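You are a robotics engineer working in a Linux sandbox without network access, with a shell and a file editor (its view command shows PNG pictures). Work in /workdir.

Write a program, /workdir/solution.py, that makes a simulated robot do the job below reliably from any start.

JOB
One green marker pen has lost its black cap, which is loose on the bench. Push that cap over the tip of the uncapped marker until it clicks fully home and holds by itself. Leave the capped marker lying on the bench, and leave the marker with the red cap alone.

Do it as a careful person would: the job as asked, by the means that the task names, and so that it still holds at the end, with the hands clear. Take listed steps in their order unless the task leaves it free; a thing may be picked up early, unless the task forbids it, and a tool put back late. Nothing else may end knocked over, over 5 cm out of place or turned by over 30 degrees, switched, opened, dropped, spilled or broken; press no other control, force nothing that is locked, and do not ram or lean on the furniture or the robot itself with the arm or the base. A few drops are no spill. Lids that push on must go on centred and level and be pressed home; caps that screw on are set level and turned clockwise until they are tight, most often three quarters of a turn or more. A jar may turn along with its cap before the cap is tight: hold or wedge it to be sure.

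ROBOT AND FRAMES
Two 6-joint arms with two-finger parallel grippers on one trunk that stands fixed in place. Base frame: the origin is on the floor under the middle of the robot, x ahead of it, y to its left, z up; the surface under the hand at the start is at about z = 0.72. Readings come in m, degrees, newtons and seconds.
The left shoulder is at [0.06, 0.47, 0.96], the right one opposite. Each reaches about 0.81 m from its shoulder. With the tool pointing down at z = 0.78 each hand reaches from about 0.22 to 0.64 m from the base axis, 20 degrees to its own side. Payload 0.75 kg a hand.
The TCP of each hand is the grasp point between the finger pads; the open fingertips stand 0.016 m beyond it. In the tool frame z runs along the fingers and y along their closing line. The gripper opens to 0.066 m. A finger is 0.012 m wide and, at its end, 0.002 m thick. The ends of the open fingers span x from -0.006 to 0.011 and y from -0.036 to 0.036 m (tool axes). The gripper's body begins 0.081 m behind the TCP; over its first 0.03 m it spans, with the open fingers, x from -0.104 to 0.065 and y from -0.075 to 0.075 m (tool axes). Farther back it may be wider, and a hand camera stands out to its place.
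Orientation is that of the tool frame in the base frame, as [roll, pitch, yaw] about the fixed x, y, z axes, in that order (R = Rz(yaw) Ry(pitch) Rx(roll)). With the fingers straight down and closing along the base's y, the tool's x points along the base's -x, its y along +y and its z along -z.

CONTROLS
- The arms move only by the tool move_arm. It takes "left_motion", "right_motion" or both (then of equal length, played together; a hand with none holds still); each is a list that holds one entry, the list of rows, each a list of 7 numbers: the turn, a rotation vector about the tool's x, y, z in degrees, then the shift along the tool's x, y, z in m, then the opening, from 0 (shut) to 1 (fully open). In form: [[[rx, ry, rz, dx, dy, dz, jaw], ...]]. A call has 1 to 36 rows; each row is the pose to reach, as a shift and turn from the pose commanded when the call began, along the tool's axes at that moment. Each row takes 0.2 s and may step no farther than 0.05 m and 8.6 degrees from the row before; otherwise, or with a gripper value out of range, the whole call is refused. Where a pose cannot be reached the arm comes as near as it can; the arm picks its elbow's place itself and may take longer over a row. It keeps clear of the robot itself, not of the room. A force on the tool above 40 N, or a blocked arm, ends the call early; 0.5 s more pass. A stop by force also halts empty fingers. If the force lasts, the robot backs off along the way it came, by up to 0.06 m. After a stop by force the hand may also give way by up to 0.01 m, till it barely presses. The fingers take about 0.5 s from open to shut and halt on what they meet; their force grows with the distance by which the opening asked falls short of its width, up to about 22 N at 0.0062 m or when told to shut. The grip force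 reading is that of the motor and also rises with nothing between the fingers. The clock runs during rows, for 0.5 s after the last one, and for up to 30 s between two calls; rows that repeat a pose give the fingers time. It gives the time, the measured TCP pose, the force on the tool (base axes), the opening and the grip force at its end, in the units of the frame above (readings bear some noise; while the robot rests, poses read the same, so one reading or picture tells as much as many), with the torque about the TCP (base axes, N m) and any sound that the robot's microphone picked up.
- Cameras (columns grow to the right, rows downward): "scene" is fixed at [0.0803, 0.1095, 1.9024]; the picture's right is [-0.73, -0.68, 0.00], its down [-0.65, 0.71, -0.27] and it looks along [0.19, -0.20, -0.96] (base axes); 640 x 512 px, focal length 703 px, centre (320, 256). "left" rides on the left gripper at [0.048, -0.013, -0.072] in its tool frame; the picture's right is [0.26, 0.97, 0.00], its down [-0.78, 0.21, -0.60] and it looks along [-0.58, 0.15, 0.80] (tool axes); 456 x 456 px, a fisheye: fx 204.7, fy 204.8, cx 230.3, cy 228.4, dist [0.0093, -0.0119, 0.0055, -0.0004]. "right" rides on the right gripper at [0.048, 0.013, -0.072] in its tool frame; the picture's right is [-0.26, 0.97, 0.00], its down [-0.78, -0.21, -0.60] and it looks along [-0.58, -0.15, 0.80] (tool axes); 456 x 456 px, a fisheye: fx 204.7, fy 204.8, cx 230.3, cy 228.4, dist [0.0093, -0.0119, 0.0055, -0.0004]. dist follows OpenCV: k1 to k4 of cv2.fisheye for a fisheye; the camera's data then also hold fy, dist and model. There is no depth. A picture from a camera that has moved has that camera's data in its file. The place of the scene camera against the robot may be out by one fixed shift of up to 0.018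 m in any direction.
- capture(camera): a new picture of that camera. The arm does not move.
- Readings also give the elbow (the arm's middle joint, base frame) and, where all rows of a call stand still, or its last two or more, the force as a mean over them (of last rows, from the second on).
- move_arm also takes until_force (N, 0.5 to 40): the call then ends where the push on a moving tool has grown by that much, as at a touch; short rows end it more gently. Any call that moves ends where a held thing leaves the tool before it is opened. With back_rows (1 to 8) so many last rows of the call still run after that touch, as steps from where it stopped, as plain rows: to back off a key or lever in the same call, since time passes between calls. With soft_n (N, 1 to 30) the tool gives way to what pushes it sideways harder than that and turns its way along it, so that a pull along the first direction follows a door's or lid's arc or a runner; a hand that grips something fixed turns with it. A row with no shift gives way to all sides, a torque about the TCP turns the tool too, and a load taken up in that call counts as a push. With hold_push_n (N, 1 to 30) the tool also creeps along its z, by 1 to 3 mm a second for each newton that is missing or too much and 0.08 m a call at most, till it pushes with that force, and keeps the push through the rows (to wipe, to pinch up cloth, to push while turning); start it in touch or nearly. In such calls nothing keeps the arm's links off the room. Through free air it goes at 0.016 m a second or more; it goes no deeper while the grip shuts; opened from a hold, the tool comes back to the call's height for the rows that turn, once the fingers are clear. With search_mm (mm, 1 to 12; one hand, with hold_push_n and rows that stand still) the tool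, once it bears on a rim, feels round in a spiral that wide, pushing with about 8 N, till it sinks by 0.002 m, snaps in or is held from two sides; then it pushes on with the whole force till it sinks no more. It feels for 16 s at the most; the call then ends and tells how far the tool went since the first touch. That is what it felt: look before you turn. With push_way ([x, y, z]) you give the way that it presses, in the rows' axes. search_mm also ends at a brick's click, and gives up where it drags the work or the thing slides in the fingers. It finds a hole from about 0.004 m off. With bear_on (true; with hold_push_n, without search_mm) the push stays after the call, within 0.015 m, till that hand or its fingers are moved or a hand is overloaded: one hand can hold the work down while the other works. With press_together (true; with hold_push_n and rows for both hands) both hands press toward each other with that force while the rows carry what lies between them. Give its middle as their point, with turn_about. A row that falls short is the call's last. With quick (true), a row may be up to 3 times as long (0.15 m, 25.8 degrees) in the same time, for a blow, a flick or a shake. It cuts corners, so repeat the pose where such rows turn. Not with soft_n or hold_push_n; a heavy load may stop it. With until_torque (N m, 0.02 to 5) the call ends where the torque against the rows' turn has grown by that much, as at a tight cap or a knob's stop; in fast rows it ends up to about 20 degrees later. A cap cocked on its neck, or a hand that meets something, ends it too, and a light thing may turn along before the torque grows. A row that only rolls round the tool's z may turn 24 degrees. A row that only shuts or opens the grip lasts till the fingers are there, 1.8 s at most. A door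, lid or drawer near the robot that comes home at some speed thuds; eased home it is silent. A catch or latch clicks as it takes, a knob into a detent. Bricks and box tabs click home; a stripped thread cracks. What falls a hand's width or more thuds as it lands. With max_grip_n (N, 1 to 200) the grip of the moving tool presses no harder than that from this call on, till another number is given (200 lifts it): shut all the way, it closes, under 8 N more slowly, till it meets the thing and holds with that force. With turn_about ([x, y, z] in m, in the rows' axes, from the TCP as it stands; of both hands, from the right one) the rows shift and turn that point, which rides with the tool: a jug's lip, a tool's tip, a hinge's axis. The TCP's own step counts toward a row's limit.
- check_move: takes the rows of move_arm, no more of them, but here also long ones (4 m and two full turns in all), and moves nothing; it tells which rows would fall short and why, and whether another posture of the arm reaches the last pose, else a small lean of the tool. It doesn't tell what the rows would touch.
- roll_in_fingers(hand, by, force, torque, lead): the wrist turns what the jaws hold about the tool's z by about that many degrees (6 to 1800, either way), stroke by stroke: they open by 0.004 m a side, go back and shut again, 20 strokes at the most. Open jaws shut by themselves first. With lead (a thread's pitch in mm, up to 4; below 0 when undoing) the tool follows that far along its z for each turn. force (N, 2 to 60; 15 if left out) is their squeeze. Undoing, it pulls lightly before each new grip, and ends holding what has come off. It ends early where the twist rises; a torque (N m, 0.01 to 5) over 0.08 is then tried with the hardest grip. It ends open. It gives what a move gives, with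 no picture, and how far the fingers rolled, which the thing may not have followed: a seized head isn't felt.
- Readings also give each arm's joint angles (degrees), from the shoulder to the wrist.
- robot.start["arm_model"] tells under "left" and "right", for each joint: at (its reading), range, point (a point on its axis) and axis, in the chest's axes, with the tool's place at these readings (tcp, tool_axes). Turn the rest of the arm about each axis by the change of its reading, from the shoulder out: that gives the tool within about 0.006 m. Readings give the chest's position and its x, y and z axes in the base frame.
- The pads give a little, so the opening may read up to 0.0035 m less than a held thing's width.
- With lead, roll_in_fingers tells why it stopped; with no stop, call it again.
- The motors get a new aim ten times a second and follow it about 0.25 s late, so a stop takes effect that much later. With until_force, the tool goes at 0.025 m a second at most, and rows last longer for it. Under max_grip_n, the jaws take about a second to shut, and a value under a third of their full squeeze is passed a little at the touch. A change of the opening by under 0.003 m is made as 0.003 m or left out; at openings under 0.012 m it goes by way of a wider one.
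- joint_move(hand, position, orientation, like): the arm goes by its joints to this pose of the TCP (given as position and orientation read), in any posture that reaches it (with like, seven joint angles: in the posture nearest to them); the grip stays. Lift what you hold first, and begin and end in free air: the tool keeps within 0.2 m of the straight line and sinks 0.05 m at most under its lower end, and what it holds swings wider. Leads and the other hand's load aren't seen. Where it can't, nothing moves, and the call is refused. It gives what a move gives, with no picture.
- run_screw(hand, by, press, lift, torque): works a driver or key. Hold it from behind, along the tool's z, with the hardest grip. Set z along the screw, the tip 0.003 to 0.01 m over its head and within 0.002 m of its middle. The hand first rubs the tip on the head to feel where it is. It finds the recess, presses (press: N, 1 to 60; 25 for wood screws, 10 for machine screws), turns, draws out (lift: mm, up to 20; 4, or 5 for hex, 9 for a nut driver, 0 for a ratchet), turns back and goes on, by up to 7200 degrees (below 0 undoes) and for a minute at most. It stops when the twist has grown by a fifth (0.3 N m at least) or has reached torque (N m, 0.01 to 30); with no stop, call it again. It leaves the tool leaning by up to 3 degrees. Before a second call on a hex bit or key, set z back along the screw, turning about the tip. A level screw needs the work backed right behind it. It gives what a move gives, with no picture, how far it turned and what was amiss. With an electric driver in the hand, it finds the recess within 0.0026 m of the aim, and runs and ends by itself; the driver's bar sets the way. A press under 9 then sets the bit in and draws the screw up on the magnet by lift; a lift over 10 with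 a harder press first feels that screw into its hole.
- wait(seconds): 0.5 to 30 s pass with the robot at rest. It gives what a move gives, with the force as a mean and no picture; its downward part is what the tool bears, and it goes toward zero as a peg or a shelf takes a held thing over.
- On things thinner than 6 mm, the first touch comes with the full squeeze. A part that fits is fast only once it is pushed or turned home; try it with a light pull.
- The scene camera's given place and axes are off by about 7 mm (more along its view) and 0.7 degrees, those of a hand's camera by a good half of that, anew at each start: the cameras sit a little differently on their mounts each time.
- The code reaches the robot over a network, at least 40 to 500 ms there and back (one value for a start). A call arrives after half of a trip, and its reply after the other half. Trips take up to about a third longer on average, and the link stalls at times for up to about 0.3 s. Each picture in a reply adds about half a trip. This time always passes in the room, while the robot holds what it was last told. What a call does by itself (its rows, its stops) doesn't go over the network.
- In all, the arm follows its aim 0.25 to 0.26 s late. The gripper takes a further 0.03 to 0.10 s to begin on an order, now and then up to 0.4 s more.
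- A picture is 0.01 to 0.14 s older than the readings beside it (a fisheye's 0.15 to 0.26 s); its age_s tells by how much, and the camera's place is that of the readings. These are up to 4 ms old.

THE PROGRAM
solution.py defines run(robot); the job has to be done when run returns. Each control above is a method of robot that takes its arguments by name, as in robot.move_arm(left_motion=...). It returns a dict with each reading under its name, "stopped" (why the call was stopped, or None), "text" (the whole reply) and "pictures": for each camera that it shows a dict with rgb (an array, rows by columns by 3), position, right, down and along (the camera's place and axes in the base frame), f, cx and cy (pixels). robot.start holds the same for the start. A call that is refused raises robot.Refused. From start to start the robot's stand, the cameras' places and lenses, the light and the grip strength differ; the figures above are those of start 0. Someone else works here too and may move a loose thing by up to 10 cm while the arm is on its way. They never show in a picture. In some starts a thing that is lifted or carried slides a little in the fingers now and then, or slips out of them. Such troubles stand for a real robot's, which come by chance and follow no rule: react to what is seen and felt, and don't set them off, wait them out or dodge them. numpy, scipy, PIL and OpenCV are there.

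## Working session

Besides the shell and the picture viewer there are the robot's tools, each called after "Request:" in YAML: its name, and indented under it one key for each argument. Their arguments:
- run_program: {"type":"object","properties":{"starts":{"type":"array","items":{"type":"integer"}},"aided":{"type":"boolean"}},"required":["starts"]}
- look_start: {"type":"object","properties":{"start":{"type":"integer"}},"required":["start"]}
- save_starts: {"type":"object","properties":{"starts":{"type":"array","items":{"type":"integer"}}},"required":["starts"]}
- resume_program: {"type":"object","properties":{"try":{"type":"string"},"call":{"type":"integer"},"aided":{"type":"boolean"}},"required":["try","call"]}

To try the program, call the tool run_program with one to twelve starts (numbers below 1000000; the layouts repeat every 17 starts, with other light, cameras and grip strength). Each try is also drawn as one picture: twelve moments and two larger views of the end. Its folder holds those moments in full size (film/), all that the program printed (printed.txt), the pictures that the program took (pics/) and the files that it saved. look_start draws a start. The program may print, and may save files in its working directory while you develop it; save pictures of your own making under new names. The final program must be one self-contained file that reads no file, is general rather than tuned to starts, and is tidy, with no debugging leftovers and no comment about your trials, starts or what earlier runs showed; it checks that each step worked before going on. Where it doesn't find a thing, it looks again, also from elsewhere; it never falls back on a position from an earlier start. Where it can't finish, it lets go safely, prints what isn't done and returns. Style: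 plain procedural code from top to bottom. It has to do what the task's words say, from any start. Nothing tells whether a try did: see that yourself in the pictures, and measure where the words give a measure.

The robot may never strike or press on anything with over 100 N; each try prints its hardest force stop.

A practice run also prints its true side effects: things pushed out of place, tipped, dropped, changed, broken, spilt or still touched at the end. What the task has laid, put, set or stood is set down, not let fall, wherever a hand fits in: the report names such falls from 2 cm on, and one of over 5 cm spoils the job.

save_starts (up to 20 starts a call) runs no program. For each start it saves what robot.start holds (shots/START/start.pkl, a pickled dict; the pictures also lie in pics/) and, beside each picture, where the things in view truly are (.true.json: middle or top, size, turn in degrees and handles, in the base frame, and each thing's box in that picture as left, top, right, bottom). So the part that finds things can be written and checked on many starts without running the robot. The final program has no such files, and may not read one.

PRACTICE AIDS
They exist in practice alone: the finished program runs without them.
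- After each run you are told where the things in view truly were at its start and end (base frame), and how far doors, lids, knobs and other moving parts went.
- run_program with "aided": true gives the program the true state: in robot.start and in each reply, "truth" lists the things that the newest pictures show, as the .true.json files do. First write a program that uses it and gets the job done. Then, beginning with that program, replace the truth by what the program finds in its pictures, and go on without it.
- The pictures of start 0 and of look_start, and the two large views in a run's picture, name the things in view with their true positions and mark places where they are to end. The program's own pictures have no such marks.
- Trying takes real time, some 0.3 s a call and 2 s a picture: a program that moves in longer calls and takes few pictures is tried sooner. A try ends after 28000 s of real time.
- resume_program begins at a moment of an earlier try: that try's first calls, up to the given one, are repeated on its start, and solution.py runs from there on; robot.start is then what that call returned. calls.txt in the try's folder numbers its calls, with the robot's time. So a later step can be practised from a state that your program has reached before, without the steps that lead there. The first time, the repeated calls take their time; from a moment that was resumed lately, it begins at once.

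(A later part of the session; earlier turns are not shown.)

View /workdir/view/all_scene_0.png

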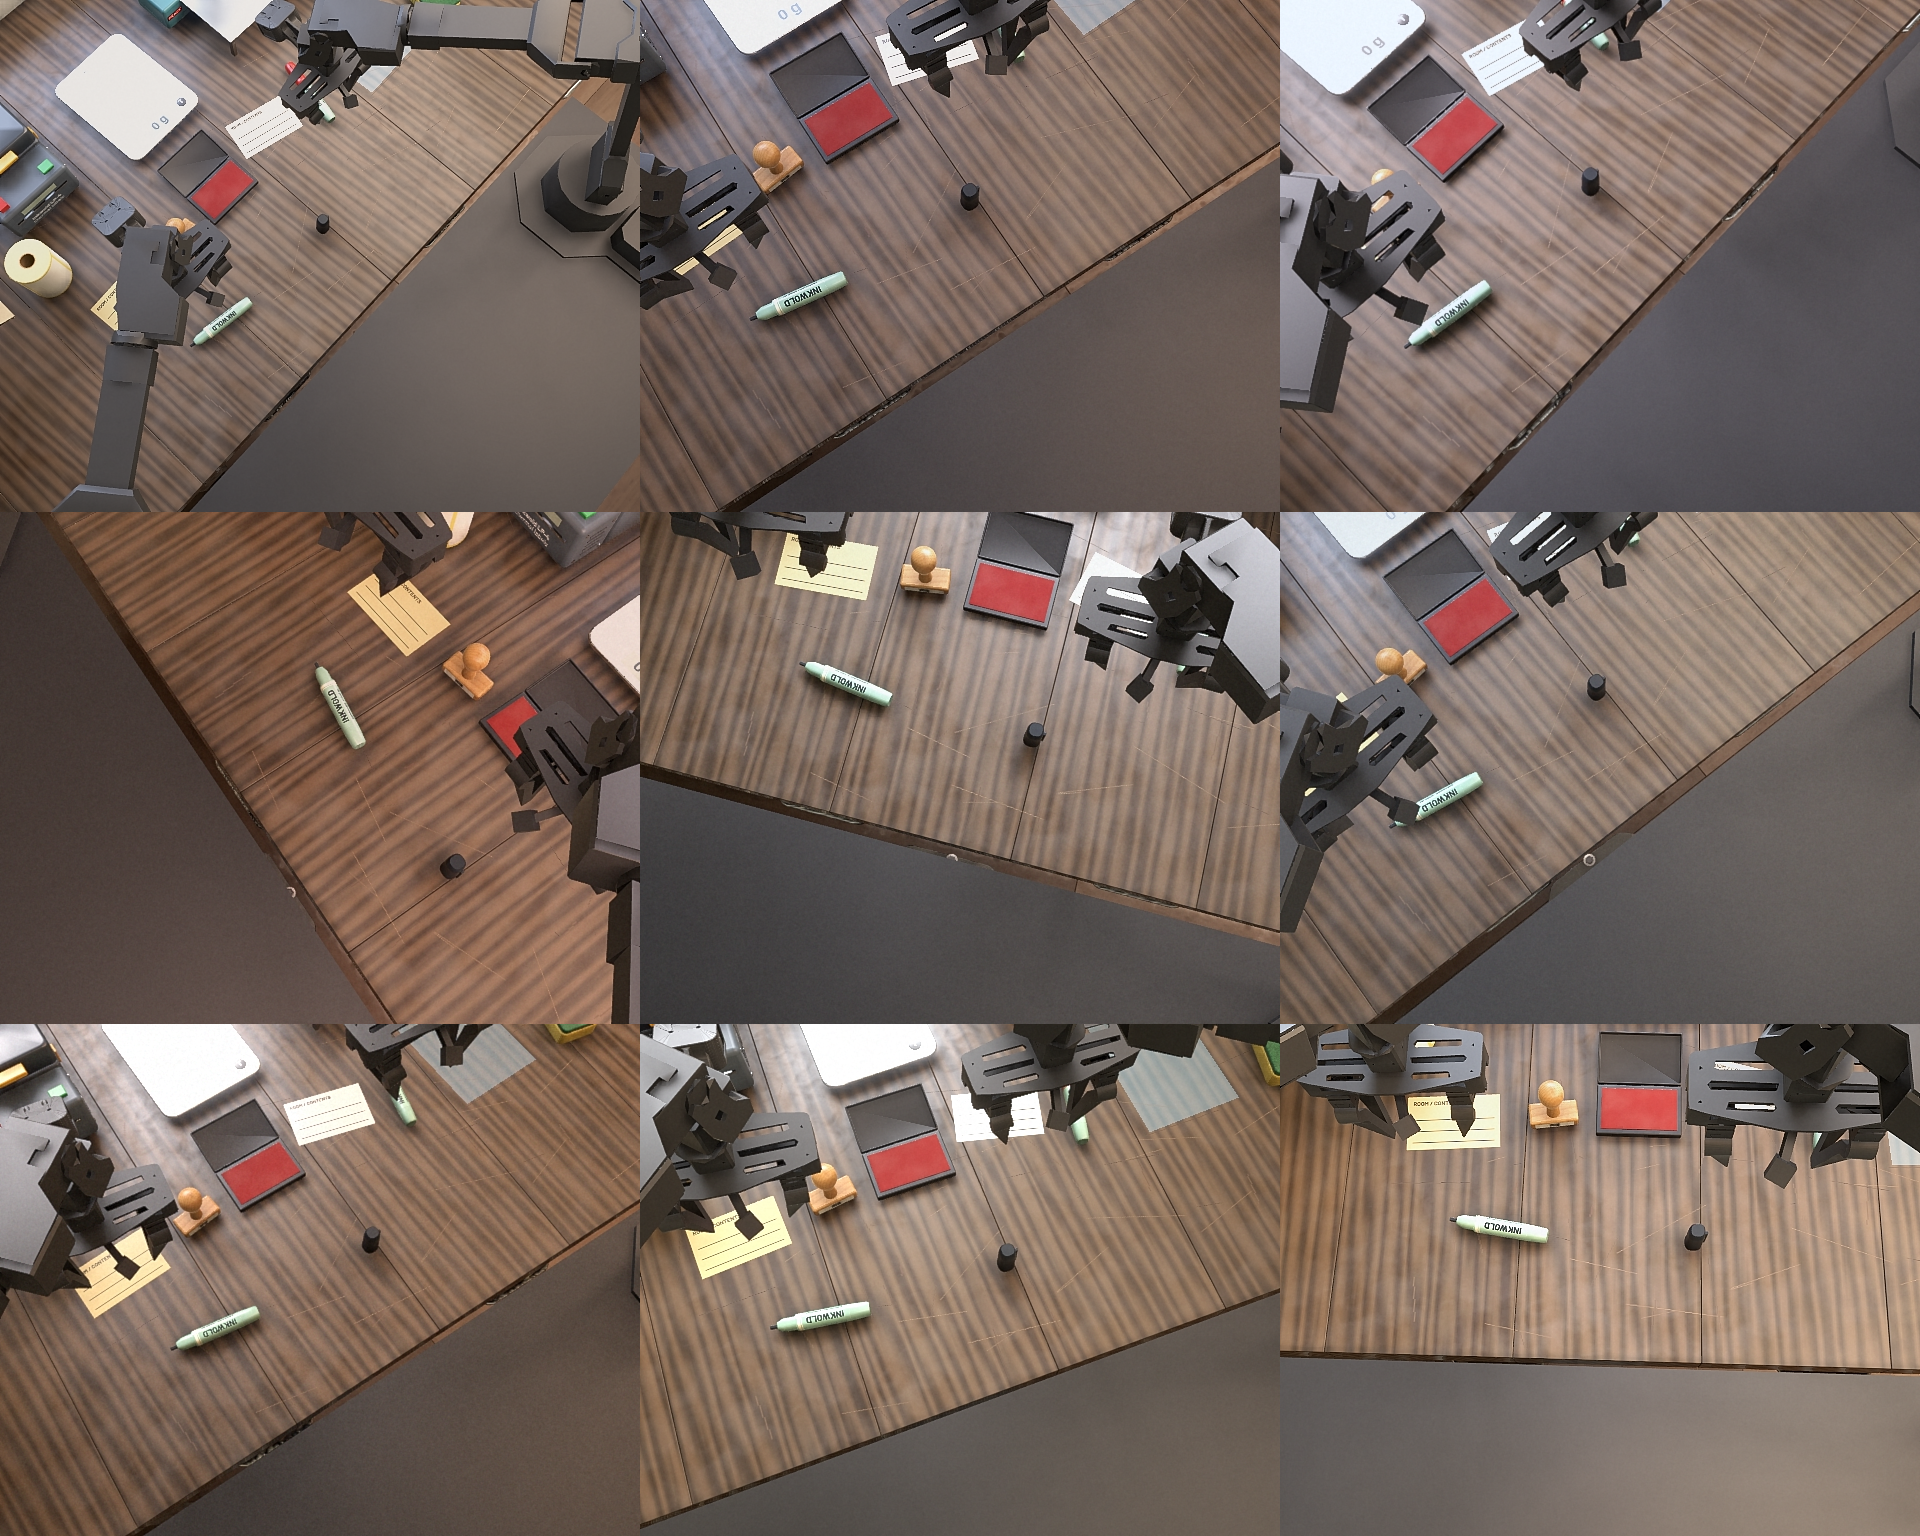

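View /workdir/view/all_left_0.png

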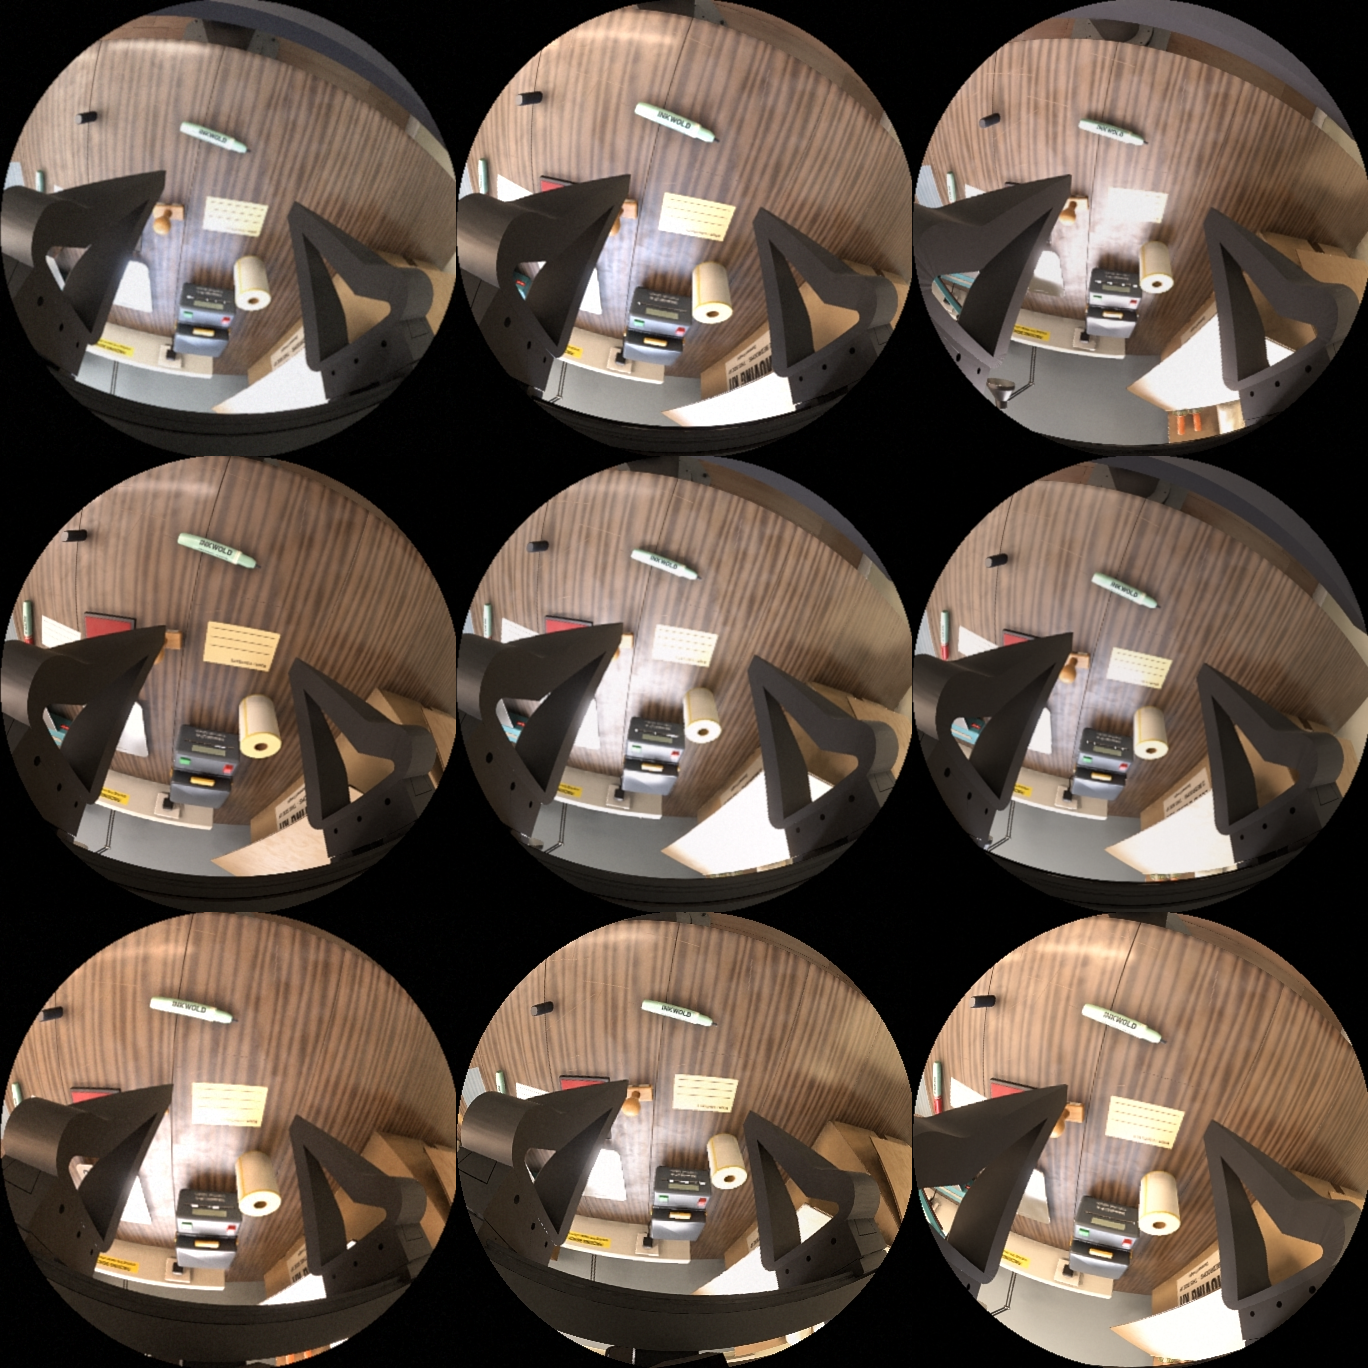

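```bash
cd /workdir; python3 -c "
import pickle, numpy as np, json, cv2
from PIL import Image
rows=[]
for name,idx,R,sc in [('black-ink marker pen',0,64,4),('marker cap',0,32,8)]:
  for cam in ['scene','right' if 'cap' in name else 'left']:
    row=[]
    for s in [1,4,8]:
        im=pickle.load(open(f'shots/{s}/start.pkl','rb'))['pictures'][cam]['rgb']
        t=[o for o in json.load(open(f'shots/{s}/pics/000_{cam}.true.json'))['things'] if o['name']==name and (o['tilt']==0 or 'pen' in name)][0]
        b=t['box'];cx,cy=(b[0]+b[2])//2,(b[1]+b[3])//2
        p=np.pad(im,((R,R),(R,R),(0,0)))[cy:cy+2*R,cx:cx+2*R]
        if 'cap' in name: p=(255*(p/255.)**0.6).astype(np.uint8)
        row.append(cv2.resize(p,None,fx=sc,fy=sc,interpolation=cv2.INTER_CUBIC))
    rows.append(np.hstack(row))
Image.fromarray(np.vstack(rows)).save('view/z.png')
"
```

```text
(no output)
```

View /workdir/view/z.png

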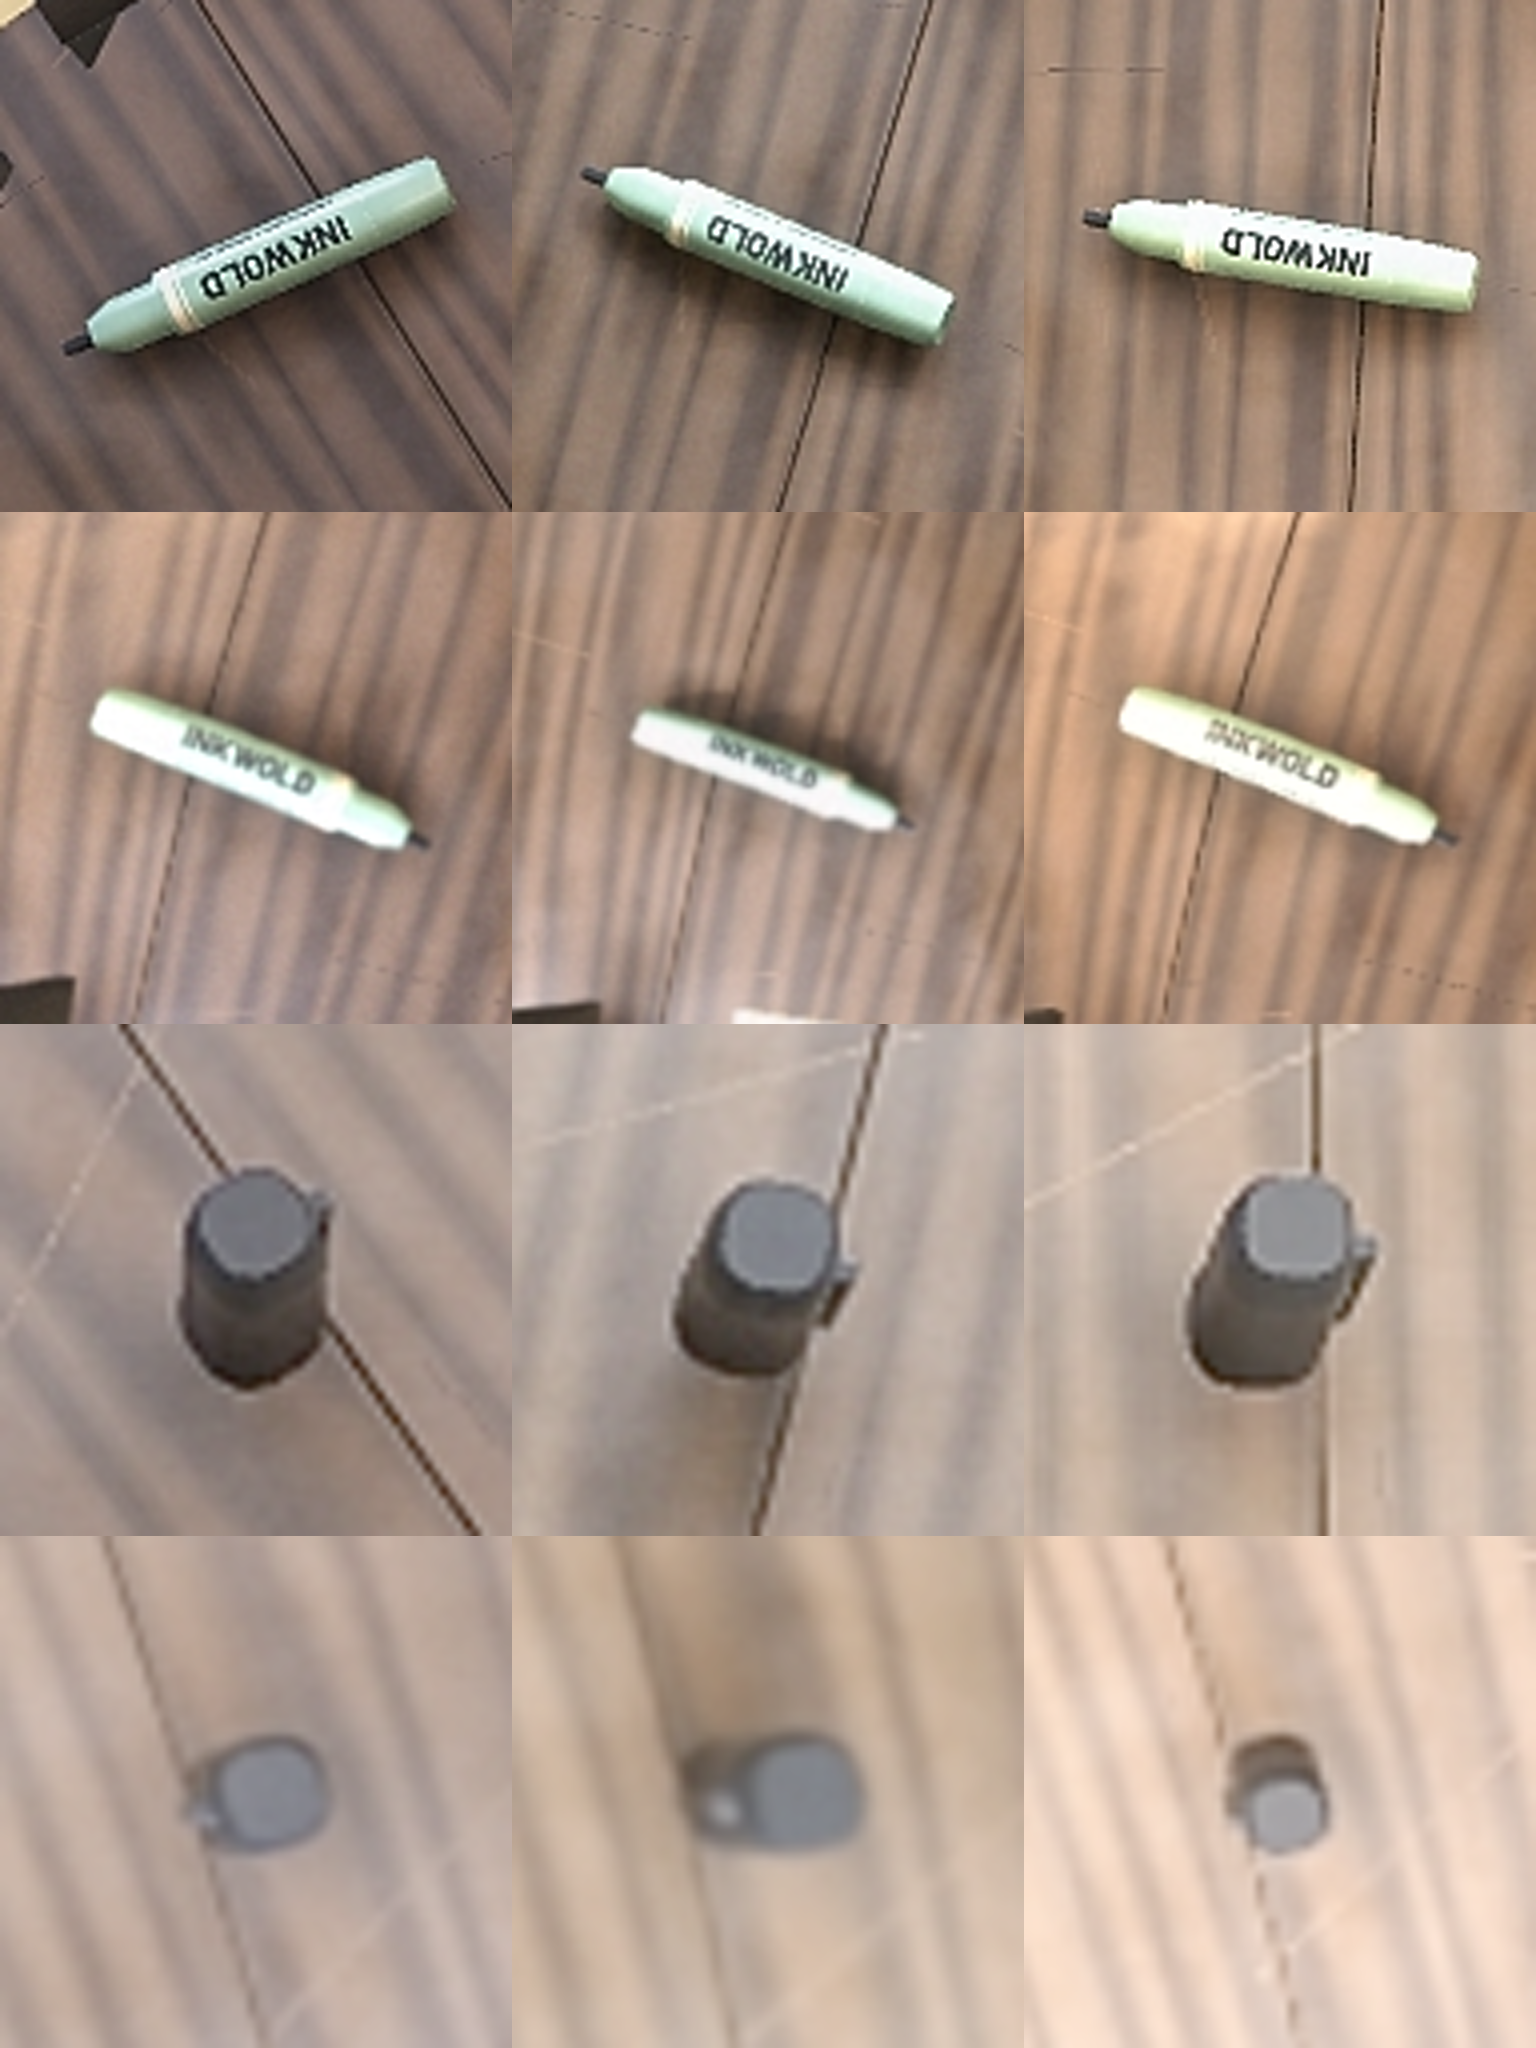

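```bash
cd /workdir; mkdir -p dev; cat > dev/base.py <<'EOF'
import pickle, time
import numpy as np, cv2
from scipy.spatial.transform import Rotation as Rot

def unit(v):
    v=np.asarray(v,float); return v/np.linalg.norm(v)
def pose(r,h):
    T=np.eye(4); T[:3,:3]=Rot.from_euler('xyz',r[h+'_orientation'],degrees=True).as_matrix(); T[:3,3]=r[h+'_position']; return T
def frame(p,z,x):
    z=unit(z); x=unit(np.asarray(x,float)-np.dot(x,z)*z); T=np.eye(4); T[:3,:3]=np.c_[x,np.cross(z,x),z]; T[:3,3]=p; return T
LOG=[]
class S: pass
st=S(); st.jaw={'left':1.,'right':1.}
def rec(r,tag):
    st.r=r; LOG.append((tag,r)); return r
def rows_to(h,T,jaw,n):
    D=np.linalg.inv(pose(st.r,h))@T; rv=Rot.from_matrix(D[:3,:3]).as_rotvec(degrees=True)
    return [[*map(float,rv*k/n),*map(float,D[:3,3]*k/n),jaw] for k in range(1,n+1)]
def go(robot,tag='',step=0.02,hold=0,**goals):
    kw={k:goals.pop(k) for k in list(goals) if k not in('left','right')}
    n=1
    for h,T in goals.items():
        D=np.linalg.inv(pose(st.r,h))@T
        n=max(n,int(np.ceil(np.linalg.norm(D[:3,3])/step)),int(np.ceil(np.degrees(Rot.from_matrix(D[:3,:3]).magnitude())/7)))
    n=min(n,36-hold)
    a={}
    for h,T in goals.items():
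        rows=rows_to(h,T,st.jaw[h],n); a[h+'_motion']=[rows+[rows[-1]]*hold]
    r=rec(robot.move_arm(**a,**kw),tag)
    for h,T in goals.items():
        P=pose(r,h)
        print(tag,h,'t',r['time_s'],'err mm',np.round((P[:3,3]-T[:3,3])*1e3,1),'deg',np.round(Rot.from_matrix(P[:3,:3]@T[:3,:3].T).as_rotvec(degrees=True),1),'F',r[h+'_force'],'q',r[h+'_joint angles'],r['stopped'])
    return r
def grip(robot,tag='',**jaws):
    kw={k:jaws.pop(k) for k in list(jaws) if k not in('left','right')}
    st.jaw.update(jaws)
    r=rec(robot.move_arm(**{h+'_motion':[[[0,0,0,0,0,0,j]]*3] for h,j in jaws.items()},**kw),tag)
    print(tag,[(h,r[h+'_opening'],r[h+'_grip_force']) for h in jaws]); return r
def cap_(robot,c,tag=''):
    r=robot.capture(camera=c); LOG.append((tag,dict(st.r,**r))); return r
def dump():
    pickle.dump(LOG,open('log.pkl','wb'))
def truth(r):
    t=r['truth']; t=t['things'] if isinstance(t,dict) else t
    m=[o for o in t if o['name'].startswith('black')]
    c=[o for o in t if o['name']=='marker cap' and o['centre'][0]<0.52]
    return (m[0] if m else None),(c[0] if c else None)
EOF
cat > dev/e1.py <<'EOF'
def run(robot):
    r=rec(robot.start,'start')
    print(r.keys()); m,c=truth(r); print(m,c)
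    r=grip(robot,'shut',left=0.,right=0.)
    print(r['text']); print(r.keys(), r['pictures'].keys())
    r=grip(robot,'third',left=0.3,right=0.3)
    r=grip(robot,'open',left=1.,right=1.)
    r=robot.capture(camera='left'); print(r.keys(), r['text'])
    mc=np.array(m['centre']); cc=np.array(c['centre'])
    ax=unit([0.17,1,0])
    for hgt in (0.10,0.10,0.05,0.05):
        L=frame(mc+[0,0,hgt],[0,0,-1],ax); R=frame(cc+[0,0,hgt+0.01],[0,0,-1],[0,-1,0])
        go(robot,'h%.2f'%hgt,left=L,right=R)
    print(st.r['text'])
    for d in [(2,0,0),(2,0,0),(2,0,0),(-2,0,0),(-2,0,0),(-2,0,0),(0,2,0),(0,2,0),(0,2,0),(0,-2,0),(0,-2,0),(0,-2,0),(0,0,-2),(0,0,-2),(0,0,-2),(0,0,-2),(0,0,2),(0,0,2),(0,0,2),(0,0,2)]:
        P={h:pose(st.r,h) for h in('left','right')}
        row=[[[0,0,0,*[x*1e-3 for x in d],1.]]]
        r=rec(robot.move_arm(left_motion=row,right_motion=row),'step')
        for h in P:
            D=np.linalg.inv(P[h])@pose(r,h)
            print(d,h,np.round(D[:3,3]*1e3,1),np.round(Rot.from_matrix(D[:3,:3]).as_rotvec(degrees=True),1),r[h+'_force'],end=' | ')
        print()
    print(robot.check_move(left_motion=[[[0,0,0,0,0,-0.01,1]]]))
    dump()
EOF
cat dev/base.py dev/e1.py > solution.py
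```

```text
(no output)
```

Request:
run_program:
  starts: [2]
  aided: true

```text
start 2: the program ran to its end; ended at 30 s after 29 calls; force stops 0; side effects: none; picture: runs/002_start2/film.png
truly, at the start (base frame, m): black-ink marker pen middle [0.359, 0.111, 0.73], turned -53.0 degrees; marker cap middle [0.35, -0.13, 0.744], turned -90.0 degrees; ink pad middle [0.525, -0.06, 0.726], turned -90.0 degrees; contents card middle [0.56, -0.2, 0.72], turned -104.0 degrees; red-ink marker pen middle [0.535, -0.302, 0.73], turned 168.0 degrees; ink pad lid middle [0.597, -0.06, 0.732], turned to 170.0 degrees (shut 0.0, open 175.0); rubber stamp middle [0.515, 0.05, 0.759], turned -82.0 degrees; marker cap middle [0.587, -0.313, 0.731], turned 168.0 degrees; contents card middle [0.505, 0.18, 0.72], turned -86.0 degrees; postal scale tare button middle [0.696, -0.128, 0.739], slid to -0.0 (shut 0.0, open 0.002); second bench drawer middle [0.416, -0.32, 0.589], slid to 0.0 (shut 0.0, open 0.32); polythene sleeve middle [0.56, -0.45, 0.72], its own corners [[0.461, -0.385, 0.72], [0.469, -0.525, 0.72], [0.658, -0.515, 0.72], [0.651, -0.375, 0.72]], 100% lying open; label roll middle [0.63, 0.25, 0.771], turned -90.0 degrees; first bench drawer middle [0.416, 0.117, 0.589], slid to 0.0 (shut 0.0, open 0.32)
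truly, at the end (base frame, m): black-ink marker pen middle [0.359, 0.111, 0.73], turned -53.0 degrees; marker cap middle [0.35, -0.13, 0.744], turned -90.0 degrees; rubber stamp middle [0.515, 0.05, 0.759], turned -82.0 degrees; contents card middle [0.505, 0.18, 0.72], turned -86.0 degrees; first bench drawer middle [0.416, 0.117, 0.589], slid to 0.0 (shut 0.0, open 0.32); ink pad middle [0.525, -0.06, 0.726], turned -90.0 degrees; contents card middle [0.56, -0.2, 0.72], turned -104.0 degrees; red-ink marker pen middle [0.535, -0.302, 0.73], turned 168.0 degrees; ink pad lid middle [0.597, -0.06, 0.732], turned to 170.0 degrees (shut 0.0, open 175.0); second bench drawer middle [0.416, -0.32, 0.589], slid to 0.0 (shut 0.0, open 0.32); label roll middle [0.63, 0.25, 0.771], turned -90.0 degrees; postal scale tare button middle [0.696, -0.128, 0.739], slid to -0.0 (shut 0.0, open 0.002); print button middle [0.738, 0.125, 0.808], slid to -0.0 (shut 0.0, open 0.003); polythene sleeve middle [0.56, -0.45, 0.72], its own corners [[0.461, -0.385, 0.72], [0.469, -0.525, 0.72], [0.658, -0.515, 0.72], [0.651, -0.375, 0.72]], 100% lying open; printer switch middle [0.74, 0.218, 0.809], turned to -10.0 degrees (shut -10.0, open 10.0); label printer middle [0.819, 0.17, 0.762], turned -90.0 degrees
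truly, parts that move: ink pad lid turns from 0 (shut) to 175 (open) degrees: 170 at the start, 170 to 170 on the way, 170 at the end; postal scale tare button slides from 0 (shut) to 2 (open) mm: -0 at the start, -0 to -0 on the way, -0 at the end; second bench drawer slides from 0 (shut) to 320 (open) mm: 0 at the start, 0 to 0 on the way, 0 at the end; first bench drawer slides from 0 (shut) to 320 (open) mm: 0 at the start, 0 to 0 on the way, 0 at the end; print button slides from 0 (shut) to 3 (open) mm: -0 at the start, -0 to -0 on the way, -0 at the end; printer switch turns from -10 (shut) to 10 (open) degrees: -10 at the start, -10 to -10 on the way, -10 at the end
': -90.0, 'tilt': 0, 'foot_top_z': [0.72, 0.767]}, {'name': 'rubber stamp', 'centre': [0.515, 0.05, 0.759], 'size': [0.062, 0.032, 0.078], 'yaw': -82.0, 'tilt': 0, 'foot_top_z': [0.72, 0.798], 'handles': [[0.515, 0.05, 0.781]]}, {'name': 'contents card', 'centre': [0.505, 0.18, 0.72], 'size': [0.12, 0.075, 0.001], 'yaw': -86.0, 'tilt': 0, 'foot_top_z': [0.72, 0.721]}, {'name': 'first bench drawer', 'centre': [0.416, 0.117, 0.589], 'handles': [[0.206, 0.117, 0.608]], 'moves': 'slides', 'axis': [-1.0, 0.0, 0.0], 'now': 0.0, 'shut_open': [0.0, 0.32]}, {'name': 'ink pad', 'centre': [0.525, -0.06, 0.726], 'size': [0.11, 0.07, 0.012], 'yaw': -90.0, 'tilt': 0, 'foot_top_z': [0.72, 0.732]}, {'name': 'contents card', 'centre': [0.56, -0.2, 0.72], 'size': [0.12, 0.075, 0.001], 'yaw': -104.0, 'tilt': 0, 'foot_top_z': [0.72, 0.721]}, {'name': 'red-ink marker pen', 'centre': [0.535, -0.302, 0.73], 'size': [0.02, 0.02, 0.123], 'yaw': 168.0, 'tilt': 90, 'foot_top_z': [0.72, 0.74]}, {'name': 'ink pad lid', 'centre': [0.597, -0.06, 0.732], 'handles': [[0.631, -0.06, 0.738]], 'moves': 'turns', 'axis': [0.0, 1.0, 0.0],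 'pivot': [0.561, -0.06, 0.73], 'now': 170.0, 'shut_open': [0.0, 175.0]}, {'name': 'second bench drawer', 'centre': [0.416, -0.32, 0.589], 'handles': [[0.206, -0.32, 0.608]], 'moves': 'slides', 'axis': [-1.0, 0.0, 0.0], 'now': 0.0, 'shut_open': [0.0, 0.32]}, {'name': 'label roll', 'centre': [0.63, 0.25, 0.771], 'size': [0.072, 0.072, 0.102], 'yaw': -90.0, 'tilt': 0, 'foot_top_z': [0.72, 0.822]}, {'name': 'marker cap', 'centre': [0.587, -0.313, 0.731], 'size': [0.021, 0.021, 0.048], 'yaw': 168.0, 'tilt': 90, 'foot_top_z': [0.72, 0.741]}, {'name': 'postal scale tare button', 'centre': [0.696, -0.128, 0.739], 'handles': [[0.696, -0.128, 0.741]], 'moves': 'slides', 'axis': [0.0, 0.0, -1.0], 'now': -0.0, 'shut_open': [0.0, 0.002]}, {'name': 'print button', 'centre': [0.738, 0.125, 0.808], 'moves': 'slides', 'axis': [0.0, 0.0, -1.0], 'now': -0.0, 'shut_open': [0.0, 0.003]}, {'name': 'polythene sleeve', 'centre': [0.56, -0.45, 0.72], 'corners': [[0.658, -0.515, 0.72], [0.651, -0.375, 0.72], [0.461, -0.385, 0.72], [0.469, -0.525, 0.72]], 'top_z': 0.72, 'own_corners': [[0.461, -0.385, 0.72], [0.469, -0.525, 0.72], [0.658, -0.515, 0.72], [0.651, -0.375, 0.72]], 'lies_open': 1.0}, {'name': 'printer switch', 'centre': [0.74, 0.218, 0.809], 'moves': 'turns', 'axis': [0.0, -1.0, 0.0], 'pivot': [0.74, 0.218, 0.807], 'now': -10.0, 'shut_open': [-10.0, 10.0]}], 'pictures': {}}
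```

```bash
cd /workdir; ls runs/002_start2 runs/002_start2/pics | head -30; cut -c1-330 runs/002_start2/printed.txt | grep -v '^$' | grep -v elbow | grep -v chest
```

```text
runs/002_start2:
calls.txt
film
film.png
log.pkl
pics
printed.txt
solution.py

runs/002_start2/pics:
000_left.json
000_left.png
000_right.json
000_right.png
000_scene.json
000_scene.png
005_left.json
005_left.png
{'name': 'black-ink marker pen', 'centre': [0.359, 0.111, 0.73], 'size': [0.02, 0.02, 0.123], 'yaw': -53.0, 'tilt': 90, 'foot_top_z': [0.72, 0.74]} {'name': 'marker cap', 'centre': [0.35, -0.13, 0.744], 'size': [0.021, 0.021, 0.048], 'yaw': -90.0, 'tilt': 0, 'foot_top_z': [0.72, 0.767]}
shut [('left', 0.0, 16.4), ('right', 0.0, 15.3)]
time_s: 1.6
left_position: [0.3247, 0.1421, 1.0187]
left_orientation: [179.4, -0.4, 179.9]
left_force: [3.4, -4.2, 2.2]
left_mean force: [1.91, -1.81, 1.73]
left_ft_torque: [0.17, 0.27, -0.01]
left_opening: 0.0
left_grip_force: 16.4
left_joint angles: [51.1, 12.8, 0.0, 81.2, 0.0, 86.7, 51.0]
right_position: [0.3802, -0.1733, 0.9459]
right_orientation: [-179.4, -0.5, -180.0]
right_force: [3.8, 3.3, 1.9]
right_mean force: [2.57, 2.01, 1.1]
right_ft_torque: [-0.28, 0.27, 0.02]
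right_opening: 0.0
right_grip_force: 15.3
right_joint angles: [42.8, 18.2, 0.0, 87.4, 0.0, 75.2, 42.7]
left joints allow a turn about the tool's z of: [220.0, -120.0]
right joints allow a turn about the tool's z of: [130.0, -210.0]
third [('left', 0.0201, 0.2), ('right', 0.0201, 0.1)]
open [('left', 0.0657, 0.0), ('right', 0.0657, 0.1)]
dict_keys(['stopped', 'text', 'taken', 'truth', 'pictures']) taken
h0.10 left t 9.5 err mm [-1.5  0.9  3.8] deg [ 0.3 -0.   0.2] F [-10.5, 11.6, 2.2] q [50.4, 31.4, 0.0, 88.8, -0.3, 60.0, -48.9] None
h0.10 right t 9.5 err mm [4.1 3.8 7.1] deg [ 0.8 -1.  -0.3] F [2.2, 2.7, 6.4] q [49.6, 25.8, 0.0, 92.7, -0.3, 60.2, -40.0] None
h0.10 left t 10.3 err mm [ 0.1 -0.3 -0.7] deg [-0.1  0.  -0.3] F [-9.7, 10.8, 1.6] q [50.2, 32.0, 0.0, 88.8, 0.1, 59.2, -49.9] None
h0.10 right t 10.3 err mm [0.8 0.5 0.4] deg [ 0.  -0.4  0.1] F [2.1, 2.1, 4.4] q [49.6, 26.3, 0.0, 93.4, -0.3, 60.1, -40.3] None
h0.05 left t 11.7 err mm [ 3.7 -3.   4.5] deg [-0.8 -0.5 -0.2] F [3.4, -5.2, 4.3] q [50.0, 37.1, 0.0, 89.6, 0.1, 52.4, -50.0] None
h0.05 right t 11.7 err mm [-1.4 -0.1  0. ] deg [-0.1  0.2  0.1] F [1.2, 1.8, 5.0] q [49.6, 31.5, 0.0, 95.6, 0.1, 53.2, -40.6] None
h0.05 left t 12.6 err mm [ 1.8 -0.6  0.2] deg [-0.4 -0.2  0. ] F [3.6, -3.0, 4.8] q [50.0, 37.3, 0.0, 90.2, 0.1, 52.0, -49.7] None
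h0.05 right t 12.6 err mm [-1.7 -0.3 -0.7] deg [-0.2  0.3  0.2] F [-3.3, -3.0, 4.8] q [49.6, 31.6, 0.0, 95.6, 0.1, 53.2, -40.6] None
time_s: 12.6
left_position: [0.3608, 0.1104, 0.7802]
left_orientation: [179.7, 0.4, 80.4]
left_force: [3.6, -3.0, 4.8]
left_ft_torque: [-0.09, -0.11, -0.1]
left_opening: 0.0657
left_grip_force: 0.0
left_joint angles: [50.0, 37.3, 0.0, 90.2, 0.1, 52.0, -49.7]
right_position: [0.3483, -0.1303, 0.8033]
right_orientation: [179.7, -0.2, -89.8]
right_force: [-3.3, -3.0, 4.8]
right_ft_torque: [-0.18, 0.02, 0.05]
right_opening: 0.0657
right_grip_force: 0.0
right_joint angles: [49.6, 31.6, 0.0, 95.6, 0.1, 53.2, -40.6]
left joints allow a turn about the tool's z of: [120.0, -220.0]
right joints allow a turn about the tool's z of: [210.0, -130.0]
(2, 0, 0) left [ 1.5 -1.6  1.5] [0.3 0.2 0. ] [4.2, -5.1, 3.0] | (2, 0, 0) right [ 1.5 -1.2  0.5] [0. 0. 0.] [2.6, 4.0, 5.8] | 
(2, 0, 0) left [ 1.5 -0.9  0.9] [ 0.1  0.2 -0. ] [3.7, -5.8, 2.7] | (2, 0, 0) right [3.1 0.8 2.3] [-0.2  0.2  0. ] [4.0, 5.6, 3.5] | 
(2, 0, 0) left [ 3.3 -0.5  1.8] [0.3 0.2 0.1] [5.1, -7.8, 0.9] | (2, 0, 0) right [2.3 1.7 2.3] [-0.2  0.3  0. ] [5.3, 7.8, 1.4] | 
(-2, 0, 0) left [ 0.1 -0.1  0.2] [ 0.  -0.  -0.1] [-1.9, 3.4, 2.7] | (-2, 0, 0) right [0.2 0.1 0.1] [ 0. -0. -0.] [0.5, 2.6, -0.4] | 
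(-2, 0, 0) left [-1.2 -0.9  0.1] [-0.   0.   0.1] [-7.4, 9.7, 2.9] | (-2, 0, 0) right [0. 0. 0.] [ 0. -0. -0.] [-3.0, -3.1, 1.7] | 
(-2, 0, 0) left [-0.6  0.2 -0.3] [ 0.  -0.  -0.1] [-10.2, 14.3, 2.5] | (-2, 0, 0) right [-1.2 -1.4 -0.9] [ 0.1 -0.2 -0. ] [-10.0, -11.7, 1.5] | 
(0, 2, 0) left [-0.9  1.  -0.6] [ 0.  0. -0.] [-11.4, 14.4, 3.3] | (0, 2, 0) right [-0.7  0.8 -0.1] [-0.  0.  0.] [-3.7, -5.7, 2.2] | 
(0, 2, 0) left [-0.7  0.9 -0.2] [ 0.  0. -0.] [-12.2, 14.2, 2.6] | (0, 2, 0) right [-1.5  1.4  0.1] [-0.  0.  0.] [0.1, -1.4, 0.2] | 
(0, 2, 0) left [-0.7  2.1 -0.6] [ 0.  0. -0.] [-13.2, 13.9, 3.1] | (0, 2, 0) right [0.2 2.1 0.6] [-0.1  0.2  0. ] [6.4, 6.4, 1.1] | 
(0, -2, 0) left [-0.1  0.1 -0.1] [ 0.  0. -0.] [-7.2, 8.5, 3.9] | (0, -2, 0) right [0.1 0.2 0.1] [ 0. -0. -0.] [-3.7, -5.6, 0.0] | 
(0, -2, 0) left [-0.2  0.3  0.1] [-0.1 -0.1  0. ] [3.4, -3.1, 1.9] | (0, -2, 0) right [-0.2 -0.1 -0. ] [ 0. -0. -0.] [-9.1, -10.7, 1.0] | 
(0, -2, 0) left [-0.4 -2.1  1.4] [ 0.1  0.1 -0. ] [7.1, -6.1, 2.7] | (0, -2, 0) right [-1.3 -2.7 -1.8] [ 0.2 -0.3 -0. ] [-10.8, -12.7, 0.9] | 
(0, 0, -2) left [-0.2 -0.5  0.2] [ 0.  0. -0.] [2.4, -2.3, 0.8] | (0, 0, -2) right [ 0.5  0.3 -0.1] [-0.1  0.2  0. ] [-10.1, -10.6, 1.0] | 
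(0, 0, -2) left [ 0.4 -0.5  0.4] [ 0.1  0.1 -0. ] [4.1, -3.5, -1.0] | (0, 0, -2) right [ 0.3  0.1 -0.7] [-0.2  0.1  0. ] [-9.8, -10.3, 0.1] | 
(0, 0, -2) left [ 0.7 -0.8  0. ] [ 0.3  0.2 -0. ] [5.8, -5.5, -3.3] | (0, 0, -2) right [ 0.4  0.2 -0.2] [-0.1  0.1  0. ] [-8.0, -7.8, -0.7] | 
(0, 0, -2) left [ 0.5 -1.  -0.1] [ 0.2  0.2 -0. ] [5.6, -5.3, -4.7] | (0, 0, -2) right [ 0.6  0.2 -0.2] [-0.2  0.3  0. ] [-8.0, -8.2, -2.8] | 
(0, 0, 2) left [-0.  -0.1  0. ] [0. 0. 0.] [5.5, -5.7, -0.8] | (0, 0, 2) right [-0.1 -0.2 -0.2] [-0.  -0.1 -0. ] [-3.3, -4.4, 1.7] | 
(0, 0, 2) left [-0.3  0.2 -0. ] [-0.1 -0.1  0. ] [5.3, -4.8, -0.4] | (0, 0, 2) right [-0.3 -0.3 -0.1] [ 0.1  0.  -0. ] [-4.0, -4.6, 0.5] | 
(0, 0, 2) left [-0.4  0.5 -0.1] [-0.1 -0.1  0. ] [2.0, -1.3, 0.8] | (0, 0, 2) right [-1.1 -0.9 -0.3] [ 0.2 -0.3 -0. ] [-1.0, -0.4, 2.7] | 
(0, 0, 2) left [-0.9  1.   0.5] [-0.3 -0.3  0. ] [6.7, -6.1, 1.4] | (0, 0, 2) right [-0.7 -0.5  0.3] [ 0.2 -0.2 -0. ] [-2.8, -2.1, 4.1] | 
{'stopped': None, 'text': 'every row is in reach', 'every row is in reach': '', 'truth': [{'name': 'black-ink marker pen', 'centre': [0.359, 0.111, 0.73], 'size': [0.02, 0.02, 0.123], 'yaw': -53.0, 'tilt': 90, 'foot_top_z': [0.72, 0.74]}, {'name': 'marker cap', 'centre': [0.35, -0.13, 0.744], 'size': [0.021, 0.021, 0.048], 'yaw'
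```

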